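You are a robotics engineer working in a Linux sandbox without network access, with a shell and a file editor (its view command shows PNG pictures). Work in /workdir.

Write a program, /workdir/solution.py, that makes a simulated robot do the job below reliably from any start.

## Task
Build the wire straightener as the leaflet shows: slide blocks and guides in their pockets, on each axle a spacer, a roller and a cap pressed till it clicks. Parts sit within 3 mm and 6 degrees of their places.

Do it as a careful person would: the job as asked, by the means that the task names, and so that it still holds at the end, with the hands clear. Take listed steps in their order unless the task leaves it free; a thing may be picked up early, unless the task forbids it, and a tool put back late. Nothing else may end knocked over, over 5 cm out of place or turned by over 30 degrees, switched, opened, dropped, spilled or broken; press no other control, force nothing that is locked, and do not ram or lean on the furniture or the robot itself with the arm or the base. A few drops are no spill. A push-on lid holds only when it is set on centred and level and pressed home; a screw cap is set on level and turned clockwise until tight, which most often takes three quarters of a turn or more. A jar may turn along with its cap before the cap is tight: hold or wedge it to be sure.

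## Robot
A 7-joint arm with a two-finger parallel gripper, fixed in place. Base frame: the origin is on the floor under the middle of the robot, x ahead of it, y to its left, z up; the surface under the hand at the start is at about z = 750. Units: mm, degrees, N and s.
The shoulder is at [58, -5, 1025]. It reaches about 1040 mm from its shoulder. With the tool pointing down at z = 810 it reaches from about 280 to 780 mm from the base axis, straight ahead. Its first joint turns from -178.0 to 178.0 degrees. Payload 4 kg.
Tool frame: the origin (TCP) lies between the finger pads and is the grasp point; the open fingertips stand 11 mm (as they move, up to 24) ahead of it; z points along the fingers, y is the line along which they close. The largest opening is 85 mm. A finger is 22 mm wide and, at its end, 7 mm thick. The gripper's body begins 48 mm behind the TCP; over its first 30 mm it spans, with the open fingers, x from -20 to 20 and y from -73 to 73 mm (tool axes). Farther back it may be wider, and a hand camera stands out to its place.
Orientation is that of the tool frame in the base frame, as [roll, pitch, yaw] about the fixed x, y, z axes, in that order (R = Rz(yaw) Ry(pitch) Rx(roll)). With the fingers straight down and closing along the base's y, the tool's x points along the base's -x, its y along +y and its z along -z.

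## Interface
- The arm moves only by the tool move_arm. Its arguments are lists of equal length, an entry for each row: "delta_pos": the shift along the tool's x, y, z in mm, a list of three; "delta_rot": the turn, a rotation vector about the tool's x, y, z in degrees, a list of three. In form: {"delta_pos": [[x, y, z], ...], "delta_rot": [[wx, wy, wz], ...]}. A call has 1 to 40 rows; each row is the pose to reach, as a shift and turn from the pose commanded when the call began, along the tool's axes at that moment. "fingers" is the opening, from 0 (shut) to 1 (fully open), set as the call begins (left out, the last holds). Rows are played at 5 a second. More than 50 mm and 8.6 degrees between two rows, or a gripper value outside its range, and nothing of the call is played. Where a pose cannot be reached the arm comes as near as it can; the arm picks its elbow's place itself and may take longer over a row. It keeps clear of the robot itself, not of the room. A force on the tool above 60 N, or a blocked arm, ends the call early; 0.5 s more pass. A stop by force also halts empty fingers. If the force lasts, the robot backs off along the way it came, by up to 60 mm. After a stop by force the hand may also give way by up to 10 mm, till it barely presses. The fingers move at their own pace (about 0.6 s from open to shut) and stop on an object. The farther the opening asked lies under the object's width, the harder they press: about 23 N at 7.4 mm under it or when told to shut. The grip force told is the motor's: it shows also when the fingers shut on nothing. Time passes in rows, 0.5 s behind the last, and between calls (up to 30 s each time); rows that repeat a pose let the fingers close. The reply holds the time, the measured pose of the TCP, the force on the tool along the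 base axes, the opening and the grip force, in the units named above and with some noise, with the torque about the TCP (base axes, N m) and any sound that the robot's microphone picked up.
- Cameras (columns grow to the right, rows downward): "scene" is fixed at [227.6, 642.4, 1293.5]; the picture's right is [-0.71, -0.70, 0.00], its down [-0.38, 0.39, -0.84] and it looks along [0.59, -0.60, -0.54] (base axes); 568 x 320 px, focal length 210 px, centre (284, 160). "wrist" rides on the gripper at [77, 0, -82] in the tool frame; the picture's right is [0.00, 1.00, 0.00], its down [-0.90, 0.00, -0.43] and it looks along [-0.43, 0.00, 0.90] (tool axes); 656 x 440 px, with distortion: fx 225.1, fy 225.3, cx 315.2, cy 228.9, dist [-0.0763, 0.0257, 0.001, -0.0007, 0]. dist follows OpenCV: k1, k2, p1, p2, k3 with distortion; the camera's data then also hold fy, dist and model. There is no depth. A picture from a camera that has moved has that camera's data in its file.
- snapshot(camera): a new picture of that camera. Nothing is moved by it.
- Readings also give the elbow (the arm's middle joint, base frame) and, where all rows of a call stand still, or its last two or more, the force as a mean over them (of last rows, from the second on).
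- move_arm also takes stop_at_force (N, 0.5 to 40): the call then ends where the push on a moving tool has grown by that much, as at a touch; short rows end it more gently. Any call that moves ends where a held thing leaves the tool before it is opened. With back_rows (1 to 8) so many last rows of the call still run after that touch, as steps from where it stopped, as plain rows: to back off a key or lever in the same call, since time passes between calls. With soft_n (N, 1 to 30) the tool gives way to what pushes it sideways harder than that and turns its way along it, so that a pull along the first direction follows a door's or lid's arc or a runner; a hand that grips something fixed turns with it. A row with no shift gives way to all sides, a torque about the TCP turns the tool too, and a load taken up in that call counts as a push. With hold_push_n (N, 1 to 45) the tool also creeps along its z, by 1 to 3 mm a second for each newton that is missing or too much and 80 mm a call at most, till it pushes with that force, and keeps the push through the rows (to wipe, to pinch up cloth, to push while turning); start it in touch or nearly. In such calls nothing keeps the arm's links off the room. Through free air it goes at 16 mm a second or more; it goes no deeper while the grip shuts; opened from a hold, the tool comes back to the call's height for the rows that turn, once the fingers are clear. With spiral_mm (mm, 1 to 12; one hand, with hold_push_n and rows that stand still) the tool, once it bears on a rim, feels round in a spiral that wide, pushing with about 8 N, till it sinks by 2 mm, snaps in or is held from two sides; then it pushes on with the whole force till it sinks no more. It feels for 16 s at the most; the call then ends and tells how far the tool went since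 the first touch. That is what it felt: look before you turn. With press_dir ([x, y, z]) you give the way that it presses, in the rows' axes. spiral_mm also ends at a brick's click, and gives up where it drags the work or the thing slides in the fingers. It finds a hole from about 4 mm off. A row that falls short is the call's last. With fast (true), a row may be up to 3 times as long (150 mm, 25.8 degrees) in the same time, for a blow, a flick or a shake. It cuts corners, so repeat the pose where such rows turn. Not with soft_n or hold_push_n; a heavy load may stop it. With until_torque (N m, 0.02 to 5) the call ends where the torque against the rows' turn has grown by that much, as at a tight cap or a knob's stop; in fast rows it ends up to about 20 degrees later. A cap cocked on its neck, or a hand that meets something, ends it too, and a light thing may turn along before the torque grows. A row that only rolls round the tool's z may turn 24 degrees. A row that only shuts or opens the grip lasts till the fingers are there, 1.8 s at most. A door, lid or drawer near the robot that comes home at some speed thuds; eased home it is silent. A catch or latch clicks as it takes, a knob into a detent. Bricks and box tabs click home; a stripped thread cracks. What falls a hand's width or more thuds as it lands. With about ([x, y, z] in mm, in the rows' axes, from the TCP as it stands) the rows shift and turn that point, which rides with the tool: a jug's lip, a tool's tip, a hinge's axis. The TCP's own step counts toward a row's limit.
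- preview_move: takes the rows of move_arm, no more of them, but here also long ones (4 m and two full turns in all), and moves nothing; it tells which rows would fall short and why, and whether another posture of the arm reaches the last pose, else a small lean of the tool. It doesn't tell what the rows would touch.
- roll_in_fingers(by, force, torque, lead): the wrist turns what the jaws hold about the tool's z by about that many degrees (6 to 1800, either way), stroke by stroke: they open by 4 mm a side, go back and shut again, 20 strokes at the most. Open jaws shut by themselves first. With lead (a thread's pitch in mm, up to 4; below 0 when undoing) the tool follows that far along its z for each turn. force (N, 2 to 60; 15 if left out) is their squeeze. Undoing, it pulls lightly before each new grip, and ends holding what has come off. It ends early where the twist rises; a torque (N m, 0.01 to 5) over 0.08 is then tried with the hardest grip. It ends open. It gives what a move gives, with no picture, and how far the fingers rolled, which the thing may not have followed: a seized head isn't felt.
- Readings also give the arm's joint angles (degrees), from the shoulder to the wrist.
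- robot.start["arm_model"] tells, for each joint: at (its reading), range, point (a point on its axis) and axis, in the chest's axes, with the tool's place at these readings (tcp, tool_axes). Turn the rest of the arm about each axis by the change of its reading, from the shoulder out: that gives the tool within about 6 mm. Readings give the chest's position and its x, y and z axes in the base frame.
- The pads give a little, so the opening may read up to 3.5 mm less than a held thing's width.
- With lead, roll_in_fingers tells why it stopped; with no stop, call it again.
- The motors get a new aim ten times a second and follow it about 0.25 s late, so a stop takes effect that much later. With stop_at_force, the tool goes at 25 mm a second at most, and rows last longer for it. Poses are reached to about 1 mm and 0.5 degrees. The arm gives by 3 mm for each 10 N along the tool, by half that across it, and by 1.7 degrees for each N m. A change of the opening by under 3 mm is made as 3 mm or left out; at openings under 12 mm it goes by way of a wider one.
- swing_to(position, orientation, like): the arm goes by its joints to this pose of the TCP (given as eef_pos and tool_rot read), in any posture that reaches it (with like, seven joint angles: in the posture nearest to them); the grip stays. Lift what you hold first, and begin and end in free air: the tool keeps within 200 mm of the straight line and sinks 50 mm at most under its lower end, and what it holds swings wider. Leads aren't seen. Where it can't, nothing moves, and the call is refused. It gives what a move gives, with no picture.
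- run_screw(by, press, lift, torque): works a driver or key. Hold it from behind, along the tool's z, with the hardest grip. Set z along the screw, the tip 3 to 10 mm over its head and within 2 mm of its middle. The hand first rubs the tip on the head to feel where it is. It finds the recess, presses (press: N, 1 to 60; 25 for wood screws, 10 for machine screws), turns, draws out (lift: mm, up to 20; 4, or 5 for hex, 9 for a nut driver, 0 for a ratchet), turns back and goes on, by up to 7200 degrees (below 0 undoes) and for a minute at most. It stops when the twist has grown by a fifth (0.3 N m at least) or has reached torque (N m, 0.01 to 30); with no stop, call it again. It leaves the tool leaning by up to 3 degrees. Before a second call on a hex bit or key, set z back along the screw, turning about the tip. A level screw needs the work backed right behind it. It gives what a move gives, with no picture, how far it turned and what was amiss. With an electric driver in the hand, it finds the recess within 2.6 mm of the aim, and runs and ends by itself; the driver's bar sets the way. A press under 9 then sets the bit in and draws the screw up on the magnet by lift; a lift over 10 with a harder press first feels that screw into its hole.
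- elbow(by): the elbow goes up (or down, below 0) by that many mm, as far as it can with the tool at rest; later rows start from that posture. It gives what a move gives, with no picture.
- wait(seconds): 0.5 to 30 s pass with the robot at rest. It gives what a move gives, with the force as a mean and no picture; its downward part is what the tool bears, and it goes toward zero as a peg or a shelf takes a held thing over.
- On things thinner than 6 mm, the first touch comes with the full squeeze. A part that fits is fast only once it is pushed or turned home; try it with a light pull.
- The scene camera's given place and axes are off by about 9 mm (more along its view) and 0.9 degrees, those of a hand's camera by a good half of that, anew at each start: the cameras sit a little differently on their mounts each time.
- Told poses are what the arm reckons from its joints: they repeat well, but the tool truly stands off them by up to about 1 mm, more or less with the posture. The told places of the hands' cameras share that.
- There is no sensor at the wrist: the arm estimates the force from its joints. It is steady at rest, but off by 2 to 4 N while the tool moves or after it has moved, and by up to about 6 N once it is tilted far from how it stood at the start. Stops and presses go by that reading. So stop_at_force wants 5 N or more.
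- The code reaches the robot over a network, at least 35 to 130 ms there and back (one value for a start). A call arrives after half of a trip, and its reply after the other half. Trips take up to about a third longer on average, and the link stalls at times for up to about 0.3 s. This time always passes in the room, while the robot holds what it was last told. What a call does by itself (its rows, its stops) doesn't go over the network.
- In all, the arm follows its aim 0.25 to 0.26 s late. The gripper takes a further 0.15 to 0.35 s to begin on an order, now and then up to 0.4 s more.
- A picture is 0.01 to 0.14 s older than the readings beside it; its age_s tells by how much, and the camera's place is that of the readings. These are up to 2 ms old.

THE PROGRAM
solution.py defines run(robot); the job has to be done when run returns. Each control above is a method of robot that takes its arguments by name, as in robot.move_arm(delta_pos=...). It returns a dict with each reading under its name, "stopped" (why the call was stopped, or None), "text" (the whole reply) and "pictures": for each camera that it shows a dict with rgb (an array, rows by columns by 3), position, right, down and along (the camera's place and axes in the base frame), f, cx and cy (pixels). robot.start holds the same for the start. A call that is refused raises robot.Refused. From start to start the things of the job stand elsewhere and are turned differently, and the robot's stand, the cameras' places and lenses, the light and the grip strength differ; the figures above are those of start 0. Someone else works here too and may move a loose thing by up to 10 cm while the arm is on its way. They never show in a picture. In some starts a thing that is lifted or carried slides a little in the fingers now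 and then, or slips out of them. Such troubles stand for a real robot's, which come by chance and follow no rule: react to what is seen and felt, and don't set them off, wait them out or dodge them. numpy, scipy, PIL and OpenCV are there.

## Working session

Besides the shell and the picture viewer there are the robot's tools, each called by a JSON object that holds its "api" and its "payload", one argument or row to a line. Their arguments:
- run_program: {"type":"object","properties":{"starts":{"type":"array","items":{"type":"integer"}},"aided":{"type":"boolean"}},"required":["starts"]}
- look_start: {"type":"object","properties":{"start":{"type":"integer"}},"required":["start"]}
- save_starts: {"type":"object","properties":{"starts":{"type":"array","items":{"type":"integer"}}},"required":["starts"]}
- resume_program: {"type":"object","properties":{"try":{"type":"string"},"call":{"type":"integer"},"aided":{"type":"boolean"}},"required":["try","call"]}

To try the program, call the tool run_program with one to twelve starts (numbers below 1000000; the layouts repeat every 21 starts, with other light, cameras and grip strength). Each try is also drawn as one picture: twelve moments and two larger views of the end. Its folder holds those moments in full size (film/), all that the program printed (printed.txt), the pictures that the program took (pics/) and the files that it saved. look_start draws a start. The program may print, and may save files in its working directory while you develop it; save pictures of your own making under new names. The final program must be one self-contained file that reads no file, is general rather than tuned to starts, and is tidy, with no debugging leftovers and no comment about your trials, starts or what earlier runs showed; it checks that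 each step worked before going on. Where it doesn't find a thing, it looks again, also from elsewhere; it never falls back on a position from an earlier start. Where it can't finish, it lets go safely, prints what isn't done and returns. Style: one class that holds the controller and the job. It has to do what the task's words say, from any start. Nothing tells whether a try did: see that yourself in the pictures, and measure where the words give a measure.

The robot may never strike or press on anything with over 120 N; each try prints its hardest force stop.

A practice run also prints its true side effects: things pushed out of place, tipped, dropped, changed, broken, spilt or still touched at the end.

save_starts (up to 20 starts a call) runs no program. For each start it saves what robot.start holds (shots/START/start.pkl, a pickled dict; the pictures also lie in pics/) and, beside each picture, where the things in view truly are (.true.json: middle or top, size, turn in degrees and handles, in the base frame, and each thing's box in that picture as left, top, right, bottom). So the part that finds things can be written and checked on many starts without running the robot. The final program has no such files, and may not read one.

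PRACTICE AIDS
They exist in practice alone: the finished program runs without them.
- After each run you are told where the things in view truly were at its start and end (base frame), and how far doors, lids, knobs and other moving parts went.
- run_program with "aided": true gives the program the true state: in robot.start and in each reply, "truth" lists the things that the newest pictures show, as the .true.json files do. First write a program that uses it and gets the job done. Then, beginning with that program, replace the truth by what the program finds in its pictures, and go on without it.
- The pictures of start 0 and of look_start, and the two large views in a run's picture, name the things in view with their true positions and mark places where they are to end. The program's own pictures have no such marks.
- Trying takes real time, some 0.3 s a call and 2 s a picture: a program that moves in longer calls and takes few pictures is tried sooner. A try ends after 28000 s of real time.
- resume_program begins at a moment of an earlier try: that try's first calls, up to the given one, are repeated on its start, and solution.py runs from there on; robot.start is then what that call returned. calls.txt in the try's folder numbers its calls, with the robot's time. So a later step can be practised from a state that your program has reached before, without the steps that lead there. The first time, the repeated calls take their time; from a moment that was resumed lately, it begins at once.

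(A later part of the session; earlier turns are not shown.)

```bash
cd /workdir; cat src/7_job.py
```

```text
    # ---------------------------------------------------------------- handling parts

    def arrive(self, tool):
        """Swings to just above a tool pose."""
        joints, costs = self.best_postures(tool[None], (self.joints + EASY_POSTURE) / 2, LIFT)
        if not np.isfinite(costs[0]) or not self.travel(shift(LIFT * Z) @ tool, joints[0]):
            raise RuntimeError("there is no way there")

    def rise(self, by, **options):
        """Moves straight up, and stops pushing on what is below."""
        return self.move(shift((by + self.lag) * Z) @ self.tool, **options)

    def push(self, by, force, step=1.0):
        """Goes on down by this much, or till the push has grown by the force; tells whether something bore it."""
        return not self.move(shift(-by * Z) @ self.tool, step=step, stop_at_force=force) or self.lag > 2.5

    def check_hold(self):
        if abs(self.opening - self.held.width) > 1.5:
            raise RuntimeError(f"the {self.held.kind} slipped in the fingers, or out of them")

    def pick(self, part, plan):
        """Makes sure from above that the part is still there, grips it and lifts it."""
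        self.focus = part.pose[:3, 3]
        self.misgrips.append((self.focus, plan.start @ plan.tool))
        self.fingers(plan.width + plan.extras[0])
        self.arrive(plan.start @ plan.tool)
        pose, misfit = self.fit(part.kind, plan.start, [self.look()], self.obstacles(part), NEARBY)
        if misfit > max(0.5, part.misfit + 0.25) or norm(pose[:3, 3] - plan.start[:3, 3]) > 4:
            if not part.examined or len(self.misgrips_at(part)) < 3:
                raise RuntimeError(f"the {part.kind} isn't where it was")
            pose = plan.start  # close looks keep finding it there, so it is only hard to see from over the grip
        tool = pose @ plan.tool @ shift(-self.off_centre * Y)
        if self.move(shift(20 * Z) @ tool, step=12, stop_at_force=10):
            self.settle(tool, step=4, stop_at_force=8)
        if self.tool[2, 3] > tool[2, 3] + 2.5:
            raise RuntimeError(f"the fingers met something over the {part.kind}")
        self.fingers(0)
        if not -2.5 < self.opening - plan.width < 1.5:
            self.fingers(plan.width + plan.extras[0])
            raise RuntimeError(f"the grip on the {part.kind} is wrong")
        grip = inv(self.tool) @ pose
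        grip[1, 3] = self.off_centre
        self.held = SimpleNamespace(kind=part.kind, grip=grip, width=self.opening)
        self.loose = [other for other in self.loose if other is not part]
        self.rise(LIFT, step=15)
        self.check_hold()
        self.misgrips.pop()

    def let_go(self, extra):
        """Takes the load off the arm, opens the fingers and draws them up and away."""
        if self.lag > 5:
            self.rise(-3)
        self.fingers(self.held.width + extra)
        self.held = None
        self.rise(LIFT, step=12)

    def see_held(self, view):
        """Finds how the part sits in the fingers, also where it has slid; tells whether it could be made out."""
        start = self.tool @ self.held.grip
        freedom = leeway(self.tool[:3, 2], 0.3, 5), leeway(self.tool[:3, 1], 0.7, 0.3)
        fits = [self.fit(self.held.kind, shift(by * self.tool[:3, 0]) @ start, [view], [], freedom, (3, 2, 2))
                for by in np.arange(-6, 7, 1.5)]
        pose, misfit = min(fits, key=lambda found: found[1] + 0.02 * norm(found[0][:3, 3] - start[:3, 3]))
        if misfit > 0.55:
            return False
        self.held.grip = inv(self.tool) @ pose
        self.off_centre = (self.off_centre + np.clip(self.held.grip[1, 3], -2.5, 2.5)) / 2
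        return True

    def set_down(self, goal, extra):
        """Puts the held part down at a free pose."""
        self.arrive(goal @ inv(self.held.grip))
        self.check_hold()
        tool = goal @ inv(self.held.grip)
        if self.move(shift(12 * Z) @ tool, step=12, stop_at_force=10):
            self.move(shift(-3 * Z) @ tool, step=1.5, stop_at_force=6)
        self.check_hold()
        self.loose.append(SimpleNamespace(kind=self.held.kind, pose=goal, misfit=0.0, sure=False, marked=Z,
                                          examined=False))
        self.let_go(extra)

    def put_aside(self):
        """Sets the held part down as upright as its grip allows."""
        rests = self.free_poses(self.held.kind)
        goals = np.vstack(rests)
        tools = goals @ inv(self.held.grip)
        costs = np.repeat(np.arange(len(rests)), [len(poses) for poses in rests]) + (angle(tools[:, :3, 2], -Z) / 35) ** 2
        costs += self.best_postures(tools, self.joints, LIFT)[1]
        best = np.argsort(costs)[:60]
        gaps = self.hand_gaps(tools[best], self.held.width + 10, self.obstacles())
        self.set_down(goals[best[np.argmin(costs[best] + np.maximum(1 - gaps, 0))]], 10)

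    def see_bed(self, views):
        """The small shift that takes the bed from its known pose to where these views show it, if they do."""
        hiders = self.bed_fittings() + self.part_bodies()
        if self.held:
            hiders += self.part_solids(self.held.kind, self.tool @ self.held.grip)
        bed, misfit = self.fit("bed", self.bed, views, hiders, NEARBY, (3, 2, 2))
        if misfit < 0.5 and norm(bed[:3, 3] - self.bed[:3, 3]) < 2 + len(views) / 2:
            return bed @ inv(self.bed)
        if len(views) > 1:
            self.oriented = False
            raise RuntimeError("the bed isn't where it was")
        return np.eye(4)

    def feel_home(self, seat):
        """Lowers the held part and, once it has found its way in, pushes it home; tells whether it is there."""
        def height():
            self.check_hold()
            return (self.tool @ self.held.grip)[2, 3] - seat[2, 3]

        kind, entry = self.held.kind, KINDS[self.held.kind].entry
        if not (self.push(height() - entry + 6, 8, step=1.2) or self.push(height() + 8, 8, step=2.5)):
            raise RuntimeError(f"there is nothing under the {kind}")
        if height() < min(entry - 3.5, 6):
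            for force in (14, 20):
                if not (self.clicked if kind == "cap" else height() < 2):
                    self.push(height() + force / 2, force)
            if height() < (4.5 if kind == "cap" else 3):
                return True
        self.rise(max(entry + 7 - height(), 4), step=6)
        return False

    def insert(self, slot, plan):
        """Aims the held part at its slot by a picture of both, feels it down to its seat and sees that it sits there."""
        kind, entry = slot.kind, KINDS[slot.kind].entry
        self.arrive(plan.goal @ inv(self.held.grip))
        self.target, self.clicked = slot, False
        for attempt in range(MOST_MISSES):
            self.check_hold()
            self.move(shift((entry + 7) * Z) @ plan.goal @ inv(self.held.grip), step=10, rest=2, stop_at_force=10)
            self.check_hold()
            view = self.look()
            if not self.see_held(view) and attempt:
                raise RuntimeError(f"the {kind} can't be made out in the fingers")
            seat = shift(AIM_OFFSETS[slot.misses % len(AIM_OFFSETS)]) @ self.see_bed([view]) @ plan.goal
            if not self.settle(shift((entry + 4) * Z) @ seat @ inv(self.held.grip), stop_at_force=8):
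                raise RuntimeError(f"the {kind} didn't get over its place")
            if self.feel_home(seat):
                self.let_go(plan.extras[1])
                slot.presses = MOST_PRESSES if self.clicked else 0
                self.note_seated([slot], [self.look()])
                if not slot.filled:
                    raise RuntimeError(f"the {kind} isn't seen in its place")
                return
            slot.misses += 1
        raise RuntimeError(f"the {kind} won't go in")

    def press(self, slot):
        """Presses a cap with the lower edge of the shut fingertips till it clicks."""
        self.fingers(0)
        top = self.seat(slot)[:3, 3] + KINDS["cap"].size[2] / 2 * Z
        yaws, tilts = grid(np.arange(0, 360, 20), [-30, -20, -12, -4, 4, 12, 20, 30]).T
        edges = np.outer(np.sign(tilts), (PAD_HALF_WIDTH - 1) * X) + np.interp(0, *FINGER_REACH) * Z
        tools = shift(top) @ self.facing(yaws, tilts) @ shift(-edges)
        costs = self.best_postures(tools, self.joints, LIFT)[1] + (tilts / 30) ** 2
        tool = tools[np.argmin(costs + 10 * (self.hand_gaps(tools, 0, self.obstacles(slot)) < 3))]
        self.arrive(tool)
        self.clicked = False
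        self.settle(shift(8 * Z) @ tool, step=10, stop_at_force=8)
        slot.presses += 1
        self.push(22 + 8 * slot.presses, 14 + 8 * slot.presses)
        self.rise(LIFT, step=12)
        if self.clicked:
            slot.presses = MOST_PRESSES

    def note_seated(self, slots, views):
        """Notes which of these slots the views show filled."""
        moved = self.see_bed(views)
        for slot in slots:
            seat = moved @ self.seat(slot)
            pose, misfit = self.fit(slot.kind, seat, views, self.fixtures() + self.fitted_bodies(slot), NEARBY)
            slot.filled = (misfit < (0.66 if slot.kind == "roller" else 0.76)
                           and norm(pose[:3, 3] - seat[:3, 3]) < (3.8 if len(views) > 1 else 5.5))

    def inspect(self):
        """Looks at the bed from several sides: which of the uppermost slots are filled, and what lies loose there."""
        views, middle = [], self.bed[:3, 3] + 40 * Z
        for way in (Z - 0.5 * Y, Z - 0.6 * X, Z + 0.5 * Y):
            views.append(self.look_at(middle + 80 * way[1] * Y, way, 190, views))
        self.bed = self.see_bed(views) @ self.bed
        self.note_seated([slot for slot in self.open_slots() if slot.tries], views)
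        self.note_seated([slot for slot in self.slots
                          if slot.filled and not any(over.filled for over in self.stack(slot)[1])], views)
        if self.lacking():
            self.scan(views, middle, (80, 160))

    # ---------------------------------------------------------------- the job

    def stack(self, slot):
        """The slots under this one and those over it."""
        same = [other for other in self.slots if (other.at == slot.at).all()]
        place = [other is slot for other in same].index(True)
        return same[:place], same[place + 1:]

    def open_slots(self):
        """The slots that can be filled now, in the leaflet's order."""
        return [slot for slot in self.slots if not slot.filled and all(under.filled for under in self.stack(slot)[0])]

    def choose(self, kind):
        """The loose part of a kind that promises the least trouble; where there is doubt, as seen from close by."""
        def troubles(part):
            return sum(norm(part.pose[:2, 3] - place[:2]) < 25 for place in self.troubles)

        def effort(part):
            return troubles(part) + part.misfit + 0.3 * (part.pose[2, 2] < 0.9) + norm(part.pose[:3, 3] - self.shoulder) / 2000

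        if not any(part.kind == kind for part in self.loose):
            self.survey()
        part = min((part for part in self.loose if part.kind == kind), key=effort, default=None)
        if part is None:
            raise RuntimeError(f"no {kind} can be found")
        self.focus = part.pose[:3, 3]
        if troubles(part) or not part.sure or part.misfit > 0.35 or part.pose[2, 2] < 0.99:
            part = self.examine(part)
        if part is None:
            raise RuntimeError(f"the {kind} isn't where it was")
        return part

    def in_way(self, part, slot):
        """Whether a loose part lies in a slot or over it."""
        seat, size = self.seat(slot)[:3, 3], KINDS[slot.kind].size
        return (norm(part.pose[:2, 3] - seat[:2]) < (size[0] + KINDS[part.kind].size[0]) / 2
                and carry(part.pose, self.corners(part.kind))[:, 2].max() > seat[2] - size[2] / 2)

    def step(self, slot):
        """Fits a part into the slot, or else brings that part, or another that is in the way, to a better place."""
        slot.tries += 1
        part = self.choose(slot.kind)
        hindrances = [other for other in self.loose if other is not part and self.in_way(other, slot)]
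        plan = not hindrances and self.plan_fitting(part, slot)
        if plan:
            self.pick(part, plan)
            self.insert(slot, plan)
            return
        near = sorted((norm(other.pose[:3, 3] - part.pose[:3, 3]), k) for k, other in enumerate(self.loose))
        for other in hindrances or [self.loose[k] for distance, k in near if distance < 70]:
            plan = self.plan_staging(other)
            if plan:
                self.pick(other, plan)
                self.set_down(plan.goal, plan.extras[1])
                return
        self.troubles += [other.pose[:3, 3] for other in hindrances]
        raise RuntimeError(f"there is no way to fetch the {slot.kind}")

    def free_hand(self):
        """Lifts the hand clear and sets down what it holds; gives the place where a part has slipped out, if one has."""
        place = None
        if self.held:
            self.fingers(0)
            self.held.width = self.opening
            if self.opening < 4:
                place, self.held = self.tool[:3, 3], None
        if self.tool[2, 3] < self.table + CLEAR_HEIGHT:
            self.rise(self.table + CLEAR_HEIGHT - self.tool[2, 3], step=12)
        if self.held:
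            self.put_aside()
        return place

    def recover(self):
        """Frees the hand after a setback, and looks again where it happened."""
        if self.focus is not None:
            self.troubles.append(self.focus)
        fetching, slipped = self.held is None, self.free_hand()
        if not self.oriented:
            return
        if self.target or (slipped is not None and norm(slipped[:2] - self.bed[:2, 3]) < 160):
            self.inspect()
        elif fetching and self.focus is not None:
            self.search(self.focus)
        if slipped is not None and self.lacking():
            self.search(slipped)
            if self.lacking():
                self.survey()

    def advance(self):
        """Does the next thing that is to be done; tells whether there was one."""
        self.focus = self.target = None
        unpressed = [slot for slot in self.slots if slot.kind == "cap" and slot.filled and slot.presses < MOST_PRESSES]
        waiting = [slot for slot in self.open_slots() if slot.tries < MOST_TRIES]
        doubtful = [part for part in self.loose if part.misfit > 0.5 and not part.examined]
        stage = waiting[0].kind if waiting else None
        if not self.oriented:
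            self.orient()
        elif unpressed:
            self.press(unpressed[0])
        elif stage != self.stage:
            self.inspect()
            self.stage = stage
        elif not waiting:
            return False
        elif doubtful:
            doubtful[0].examined = True
            self.examine(doubtful[0])
        else:
            self.step(waiting[0])
        return True

    def build(self):
        """Works through the leaflet, recovering from setbacks, and tells what isn't done."""
        for setbacks in range(MOST_SETBACKS):
            try:
                if setbacks:
                    self.recover()
                while self.advance():
                    pass
                break
            except RuntimeError as setback:
                print(f"setback: {setback}")
        self.finish()

    def finish(self):
        """Leaves the hand empty and clear of the work."""
        try:
            self.free_hand()
        except RuntimeError:
            if self.held:
                self.push(self.tool[2, 3] - self.table, 6, step=4)
                self.let_go(10)
        missing = [f"the {slot.kind} at {slot.at.tolist()}" for slot in self.slots if not slot.filled]
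        print("not done: " + ", ".join(missing) if missing else "the straightener is built")


def run(robot):
    Builder(robot).build()
```

```bash
cd /workdir; cat src/3_camera.py src/4_shapes.py
```

```text
    # ---------------------------------------------------------------- the hand camera

    def make_view(self, picture):
        told = shift(picture["position"])
        told[:3, :3] = np.transpose([picture["right"], picture["down"], picture["along"]])
        return SimpleNamespace(
            rgb=cv2.GaussianBlur(picture["rgb"], (0, 0), 0.6), maps={}, told=told, tool=self.tool, opening=self.opening,
            focal=np.array([picture["f"], picture.get("fy", picture["f"])]),
            centre=np.array([picture["cx"], picture["cy"]]), dist=np.array(picture.get("dist", np.zeros(5)), float))

    def look(self):
        return self.make_view(self.robot.snapshot(camera="wrist")["pictures"]["wrist"])

    def look_at(self, target, way, distance, unlike=(), spin=180):
        """Takes a picture of a point from as near the wished way as can be, but not from where others were taken.

        `spin` is the wished side of the camera: 0 toward the robot, 180 away from it.
        """
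        wishes = grid(np.arange(-80, 81, 40), np.arange(-30, 61, 10), np.arange(0, 360, 20), [1, 1.25, 1.6])
        tools = self.facing(self.bearing(target) + wishes[:, 0], wishes[:, 1]) @ turn(Z, wishes[:, 2])
        ways = tools[:, :3, :3] @ unit(0.33 * X - Z)
        eyes = target + ways * distance * wishes[:, 3:]
        tools[:, :3, 3] = eyes - tools[:, :3, :3] @ self.lens
        joints, costs = self.best_postures(tools, self.joints)
        costs += angle(ways, way) / 12 + abs((wishes[:, 2] - spin + 180) % 360 - 180) / 120 + 5 * (wishes[:, 3] - 1)
        for view in unlike:
            costs += np.maximum(28 - angle(ways, self.camera(view)[:3, 3] - target), 0) / 3
        costs += 5 * self.blocked(np.tile(target, (len(eyes), 1)), eyes, self.fixtures())
        order = np.argsort(costs)[:np.isfinite(costs).sum()]
        solids, tries = self.obstacles(), 0
        for i in order:
            if self.hand_gaps(tools[i:i + 1], self.opening, solids)[0] > 15:
                if self.travel(tools[i], joints[i]):
                    return self.look()
                tries += 1
                if tries == 8:
                    break
        raise RuntimeError("there is no place to look from")

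    def bearing(self, point):
        """The direction of a point from the shoulder."""
        return np.degrees(np.arctan2(point[1] - self.shoulder[1], point[0] - self.shoulder[0]))

    def camera(self, view):
        return view.told @ self.mount

    def project(self, view, points):
        camera = self.camera(view)
        local = (camera[:3, :3].T @ (points - camera[:3, 3]).reshape(-1, 3).T).astype(np.float32)
        x, y = np.clip(local[:2] / np.maximum(local[2], 1e-3), -2.5, 2.5)
        k1, k2, p1, p2, k3 = view.dist.tolist()
        r2 = x * x + y * y
        scale = 1 + r2 * (k1 + r2 * (k2 + r2 * k3))
        bent = [x * scale + 2 * p1 * x * y + p2 * (r2 + 2 * x * x), y * scale + p1 * (r2 + 2 * y * y) + 2 * p2 * x * y]
        return (np.transpose(bent) * view.focal + view.centre).reshape(np.shape(points)[:-1] + (2,))

    @staticmethod
    def sights(view, pixels):
        """The directions of pixels in the camera's own axes."""
        matrix = np.array([[view.focal[0], 0, view.centre[0]], [0, view.focal[1], view.centre[1]], Z])
        flat = cv2.undistortPoints(np.asarray(pixels, float).reshape(-1, 1, 2), matrix, view.dist).reshape(-1, 2)
        return np.c_[flat, np.ones(len(flat))]

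    def layer(self, view, name):
        """The picture itself, or how well each pixel fits a class (0 to 255)."""
        if not view.maps:
            red, green, blue = cv2.split(view.rgb * self.white.astype(np.float32))
            warm, lime = (red - green) / (red + green + blue + 15), (green - blue) / (red + green + blue + 15)
            light = view.rgb.max(-1)
            around = cv2.morphologyEx(light, cv2.MORPH_CLOSE, cv2.getStructuringElement(cv2.MORPH_ELLIPSE, (15, 15)))
            classes = dict(red=ramp(warm - 1.2 * np.maximum(lime, 0), 0.05, 0.2),
                           blue=ramp(-lime - 0.7 * warm, 0.02, 0.07),
                           yellow=ramp(lime - 0.5 * abs(warm), 0.065, 0.125),
                           grey=ramp(np.hypot(warm - 0.02, lime), 0.07, 0.03),
                           brown=ramp(warm, 0, 0.045) * ramp(lime, 0.01, 0.04),
                           dark=ramp(light / (around + 5.0), 0.88, 0.45))
            wood = np.percentile(light, 70)
            classes["steel"] = classes["grey"] * ramp(around / wood, 0.45, 0.6)
            classes["mirror"] = np.dstack([classes["steel"], ramp(warm, -0.025, 0.005)])  # steel, or not the mat's green
            classes["iron"] = np.maximum(classes["grey"], ramp(light / wood, 0.6, 0.4) * (warm > 0))
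            hand = np.zeros_like(light)
            for box in self.fingers_in(view):
                pixels = self.project(view, carry(box.pose, grid(*[(-1, 0, 1)] * 3) * box.half))
                cv2.fillConvexPoly(hand, cv2.convexHull(pixels.round().astype(np.int32)), 1)
            classes["clear"] = cv2.dilate(hand, np.ones((13, 13), np.uint8)) == 0
            view.maps = {key: (255 * image).astype(np.uint8) for key, image in classes.items()}
        return view.rgb if name == "rgb" else view.maps[name]

    def read(self, view, name, pixels):
        """A layer's values (0 to 1) at these pixels; 0 outside the picture."""
        count = pixels.size // 2
        rows = np.zeros((count // 64 + 1, 64, 2), np.float32)
        rows.reshape(-1, 2)[:count] = pixels.reshape(-1, 2)
        values = cv2.remap(self.layer(view, name), rows, None, cv2.INTER_LINEAR) / np.float32(255)
        return values.reshape(-1, *values.shape[2:])[:count].reshape(pixels.shape[:-1] + values.shape[2:])

    def sample(self, view, name, points):
        return self.read(view, name, self.project(view, points))

    @staticmethod
    def blocked(points, eyes, solids):
        """Which points have a solid (taken as a box) between them and the eye."""
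        if not solids:
            return np.zeros(len(points), bool)
        poses, halves = np.array([body.pose for body in solids]), np.array([body.half for body in solids])[..., None]
        axes = np.swapaxes(poses[:, :3, :3], 1, 2)
        start = axes @ points.T - axes @ poses[:, :3, 3:]
        way = axes @ (eyes - points).T + 1e-9
        middle, spread = -start / way, halves / abs(way)
        enter, leave = (middle - spread).max(1), (middle + spread).min(1)
        return ((enter < leave) & (leave > 0.01) & (enter < 1)).any(0)

    def fingers_in(self, view):
        """The parts of the hand that show in a view."""
        return [solid(view.tool @ box.pose, 2 * box.half) for box in self.hand_solids(view.opening)[:9]]

    @staticmethod
    def plane(pose, xs, ys):
        """A 2-d array of points in a pose's xy plane."""
        return carry(pose, grid(xs, ys, [0])).reshape(len(xs), len(ys), 3)

    def calibrate(self, views, height_known):
        """Finds the camera's true place on its mount from markings on the board that show in several views.

        The board's height, if it isn't known, comes out of this too, but only to a few mm.
        """
        pitch, patch = 0.8, 13
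        for search in (26, 5):
            top = self.table + BOARD_SIZE[2]
            self.board[2, 3] = top - BOARD_SIZE[2] / 2
            points = self.plane(self.board @ shift(BOARD_SIZE[2] / 2 * Z),
                                *(np.arange(8 - size / 2, size / 2 - 8, pitch) for size in BOARD_SIZE[:2]))
            maps = []
            for view in views:
                pixels = self.project(view, points)
                flat, brown, clear = (self.read(view, name, pixels) for name in ("rgb", "brown", "clear"))
                coloured = np.max([self.read(view, name, pixels) for name in ("red", "yellow")], 0)
                wood = ((cv2.blur(brown, (9, 9)) > 0.6) & (coloured < 0.5) & (clear > 0.99)
                        & (angle(self.camera(view)[:3, 3] - points, Z) < 55))
                bare = cv2.erode(wood.astype(np.uint8), np.ones((2 * patch + 3,) * 2), borderValue=0)
                maps.append((np.pad(flat.mean(-1), patch + search), bare))
            pairs = []
            for i, (grey, bare) in enumerate(maps):
                inner = cv2.GaussianBlur(grey, (0, 0), 1.5)[patch + search:-patch - search, patch + search:-patch - search]
                marks = cv2.goodFeaturesToTrack(inner, 50, 0.05, 12, mask=bare, blockSize=15)
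                for (col, row), j in product([] if marks is None else marks[:, 0].astype(int), range(len(views))):
                    if j == i or not maps[j][1][row, col]:
                        continue
                    size = 2 * patch + 1
                    scores = cv2.matchTemplate(maps[j][0][row:, col:][:size + 2 * search, :size + 2 * search],
                                               grey[row + search:, col + search:][:size, :size], cv2.TM_CCOEFF_NORMED)
                    _, best, _, (c, r) = cv2.minMaxLoc(scores)
                    if best > 0.7 and 0 < min(c, r) and max(c, r) < 2 * search:
                        moved = [r + self.peak(*scores[r - 1:r + 2, c]), c + self.peak(*scores[r, c - 1:c + 2])]
                        other = points[row, col] + self.board[:3, :2] @ (np.array(moved) - search) * pitch
                        pairs.append([(views[k].told, self.sights(views[k], self.project(views[k], at))[0])
                                      for k, at in ((i, points[row, col]), (j, other))])
            if len(pairs) < 100:
                return False
            told, sights = (np.array([[end[k] for end in pair] for pair in pairs]) for k in (0, 1))

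            def mismatch(guess):
                cameras = told @ shift(guess[:3]) @ turn(guess[3:6])
                ways = np.einsum("npij,npj->npi", cameras[..., :3, :3], sights)
                drops = top + guess[6:].sum() - cameras[..., 2:3, 3]
                hits = cameras[..., :2, 3] + ways[..., :2] * drops / ways[..., 2:]
                return (hits[:, 0] - hits[:, 1]).ravel()

            found = least_squares(mismatch, np.zeros(6 if height_known else 7), loss="soft_l1", f_scale=0.2)
            self.mount = shift(found.x[:3]) @ turn(found.x[3:6])
            self.table += found.x[6:].sum()
        self.board[2, 3] = self.table + BOARD_SIZE[2] / 2
        self.lens = (inv(views[0].tool) @ self.camera(views[0]))[:3, 3]
        return np.median(abs(found.fun)) < 0.9

    @staticmethod
    def peak(before, at, after):
        """Where the parabola through three neighbouring values peaks, from the middle one."""
        return np.clip((after - before) / np.maximum(2 * (2 * at - before - after), 1e-9), -0.5, 0.5)


    # ---------------------------------------------------------------- fitting shapes to pictures

    @staticmethod
    def outline(vertices, colour, pitch):
        """Points on the edges of a convex body; each is (place, direction, the two faces' normals, outward)."""
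        hull, rows = ConvexHull(vertices), []
        for i, neighbours in enumerate(hull.neighbors):
            for j in neighbours[neighbours > i]:
                one, other = hull.equations[[i, j], :3]
                a, b = vertices[np.intersect1d(hull.simplices[i], hull.simplices[j])]
                count = round(norm(b - a) / pitch + 0.4) if one @ other < 0.9999 else 0
                rows += [(a + (k + 0.5) / count * (b - a), unit(b - a), one, other, one + other) for k in range(count)]
        return colour, np.array(rows)

    def make_shapes(self):
        """The corners and the outlines (by colour class) of the things that are looked for."""
        def body(size, is_round, bevel):
            half = np.array(size) / 2
            if is_round:
                return np.vstack([circle(radius, side * z) for side in (-1, 1)
                                  for radius, z in ((half[0], half[2] - bevel), (half[0] - bevel, half[2]))])
            return np.vstack([grid(*[(-1, 1)] * 3) * (half - bevel * (1 - axis)) for axis in (X, Y, Z)])

        shapes = {}
        for kind, spec in KINDS.items():
            vertices = body(spec.size, spec.round, spec.bevel)
            colour = "mirror" if kind == "roller" else spec.colour
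            shapes[kind] = SimpleNamespace(vertices=vertices, outlines=[self.outline(vertices, colour, 2.5)])
        rows = [(point, np.cross(Z, unit(point * [1, 1, 0])), side * Z, 0 * Z, outward * point * [1, 1, 0])
                for side in (-1, 1) for radius, outward in zip(RING_RADII, (-1, 1))
                for point in circle(radius, side * KINDS["roller"].size[2] / 2)]
        shapes["roller"].outlines.append(("dark", np.array(rows)))
        for name, size in (("board", BOARD_SIZE), ("carton", CARTON_SIZE)):
            shapes[name] = SimpleNamespace(outlines=[self.outline(body(size, False, 0.3), "brown", 12)])
        # The bed's rim counts only where it is seen from inside, as elsewhere its shadow shows beside it.
        half, rows = np.array(BED_SIZE) / 2 - 0.25, []
        for (out, along), side in product(((X, Y), (Y, X)), (-1, 1)):
            rows += [(side * out * half + place * along + (BED_SIZE[2] - 0.25) * Z, along, -side * out, 0 * Z, side * out)
                     for place in np.arange(3 - half @ along, half @ along - 2, 3)]
        shapes["bed"] = SimpleNamespace(outlines=[("iron", np.array(rows))])
        return shapes

    def edges(self, view, name, pose, reach, hiders):
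        """Looks for a shape's outline up to `reach` pixels from where a pose puts it.

        Gives the outline's visible points, the directions across it, how far off the edge was found, how clear it is,
        and the size of a pixel there.
        """
        eye, found = self.camera(view)[:3, 3], []
        steps = np.arange(-2 * round(reach) - 4, 2 * round(reach) + 5) / 2
        for colour, rows in self.shapes[name].outlines:
            rows = rows @ pose[:3, :3].T
            at = rows[:, 0] + pose[:3, 3]
            sight = unit(eye - at)
            one, other = np.einsum("nki,ni->kn", rows[:, 2:4], sight)
            marking = ~rows[:, 3].any(1)
            shown = np.where(marking, one > 0.3, (one > 0) != (other > 0)) & (abs(np.sum(rows[:, 1] * sight, 1)) < 0.9)
            shown[shown] = ~self.blocked(at[shown], eye, hiders)
            rows, at, across = rows[shown], at[shown], unit(np.cross(rows[shown, 1], sight[shown]))
            across *= np.sign(np.sum(across * rows[:, 4], 1))[:, None]
            here = self.project(view, at)
            way = self.project(view, at + across) - here
            pixels = here[:, None] + steps[:, None] * unit(way)[:, None]
            inside = ((pixels > 1) & (pixels < np.array(view.rgb.shape[1::-1]) - 2)).all((1, 2))
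            rgb, member = self.read(view, "rgb", pixels), np.atleast_3d(self.read(view, colour, pixels))
            slope = norm(rgb[:, 4:-2] - rgb[:, 2:-4], axis=-1)
            inner, outer = member[:, :-6], member[:, 6:]
            drop = np.max(np.sqrt(inner) * (1 - outer) * (inner > outer + 0.1), -1)
            response = slope * (drop + 0.02) * np.exp(-0.5 * (steps[3:-3] / reach) ** 2)
            each, best = np.arange(len(at)), response[:, 1:-1].argmax(1) + 1
            off = steps[best + 3] + self.peak(*(slope[each, best + k] for k in (-1, 0, 1))) / 2
            pixel = 1 / (norm(way, axis=1) + 1e-6)
            clear = ramp(drop[each, best], 0, 0.35) * ramp(slope[each, best], 0.005, 0.02)
            found.append([values[inside] for values in (at, across, off * pixel, clear, pixel)])
        return [np.concatenate(values) for values in zip(*found)]

    def fit(self, name, start, views, hiders, freedom, reaches=(7, 6, 4, 3, 2, 2)):
        """Fits a shape's outline to the views; gives its pose and the share of the outline that doesn't match.

        Each of several views may be off a little by itself, as the arm's readings are.
        """
        prior = np.eye(6 + 3 * len(views)) / (0.6 if len(views) > 1 else 0.01) ** 2
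        prior[:3, :3], prior[3:6, 3:6] = freedom[0], freedom[1] * np.degrees(1) ** 2
        hiders = [hiders + self.fingers_in(view) for view in views]
        state, pose = np.zeros(len(prior)), start
        for reach in reaches:
            rows, data = [], []
            for k, view in enumerate(views):
                own = slice(6 + 3 * k, 9 + 3 * k)
                at, across, *found = self.edges(view, name, shift(state[own]) @ pose, reach, hiders[k])
                rows.append(np.zeros((len(at), len(prior))))
                rows[-1][:, :6] = np.c_[across, np.cross(at - pose[:3, 3], across)]
                rows[-1][:, own] = across
                data.append(found)
            rows, (off, clear, pixel) = np.vstack(rows), np.hstack(data)
            if clear.sum() < 6:
                return start, 1.0
            change = 0 * state
            for scale in (reach, reach / 2, reach / 4):
                weights = clear / pixel ** 2 / (1 + ((off - rows @ change) / (pixel * scale)) ** 2) ** 2
                change = np.linalg.solve(rows.T * weights @ rows + prior, rows.T @ (weights * off) - prior @ state)
            state += change
            pose = shift(state[:3] + start[:3, 3]) @ turn(np.degrees(state[3:6])) @ shift(-start[:3, 3]) @ start
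        return pose, 1 - np.mean(clear * np.exp(-0.5 * ((off - rows @ change) / (0.5 * pixel + 0.2)) ** 2))

    def mark_shows(self, kind, pose, view, hiders):
        """How well a view shows a block's axle, a cap's hole or a guide's eyelet where a pose puts it."""
        size, eye = KINDS[kind].size, self.camera(view)[:3, 3]
        if kind == "block":
            at = carry(pose, np.outer(size[2] / 2 + np.arange(5, 28, 3), Z))
            aside = 1.8 * AXLE_RADIUS * unit(np.cross(pose[:3, 2], eye - at))
            middle, *sides = (self.sample(view, "rgb", at + k * aside) for k in (0, -1, 1))
            contrast = np.min([norm(middle - side, axis=1) / (norm(middle + side, axis=1) + 0.1) for side in sides], 0)
            shows = ramp(contrast, 0.02, 0.08) * (1 - self.sample(view, "blue", at))
            shows *= ramp(abs(unit(eye - at) @ pose[:3, 2]), 0.9, 0.6)
        else:
            if kind == "guide":
                normals = np.repeat([Y, -Y], 6, 0)
                at = carry(pose, normals * size[1] / 2 + EYELET_HEIGHT * Z + np.tile(circle(3.5, 0, 6)[:, [0, 2, 1]], (2, 1)))
                shows = 2 * (0.45 - self.sample(view, "yellow", at))
            else:
                normals, at = -Z, carry(pose, circle(1.5, -size[2] / 2, 6))
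                rim = self.sample(view, "rgb", carry(pose, circle(5.8, -size[2] / 2, 12))).max(-1)
                shows = 2 * ramp(self.sample(view, "rgb", at).max(-1) / (np.median(rim) + 0.01), 0.9, 0.7) - 1
            shows *= ramp(np.sum(normals @ pose[:3, :3].T * unit(eye - at), 1), 0.2, 0.6)
        return np.mean(shows * ~self.blocked(at, eye, hiders) * (self.sample(view, "clear", at) > 0.99))

    def turn_right_way(self, part, views, hiders):
        """Tells a part's two ends apart, and notes whether the views showed enough for that."""
        poses = part.pose, part.pose @ turn(Y, 180)
        evidence = np.sign(part.pose[2, 2] + 1e-9)
        if part.kind in ("cap", "guide") or (part.kind == "block" and abs(part.pose[2, 2]) < 0.6):
            evidence = 0.1 * part.pose[2, 2] + sum(side * self.mark_shows(part.kind, pose, view, hiders)
                                                   for view, (pose, side) in product(views, zip(poses, (1, -1))))
        part.pose, part.sure = poses[int(evidence < 0)], abs(evidence) > 0.25
        part.marked = part.pose[:3, :3] @ {"guide": Y, "block": X}.get(part.kind, -Z)
```

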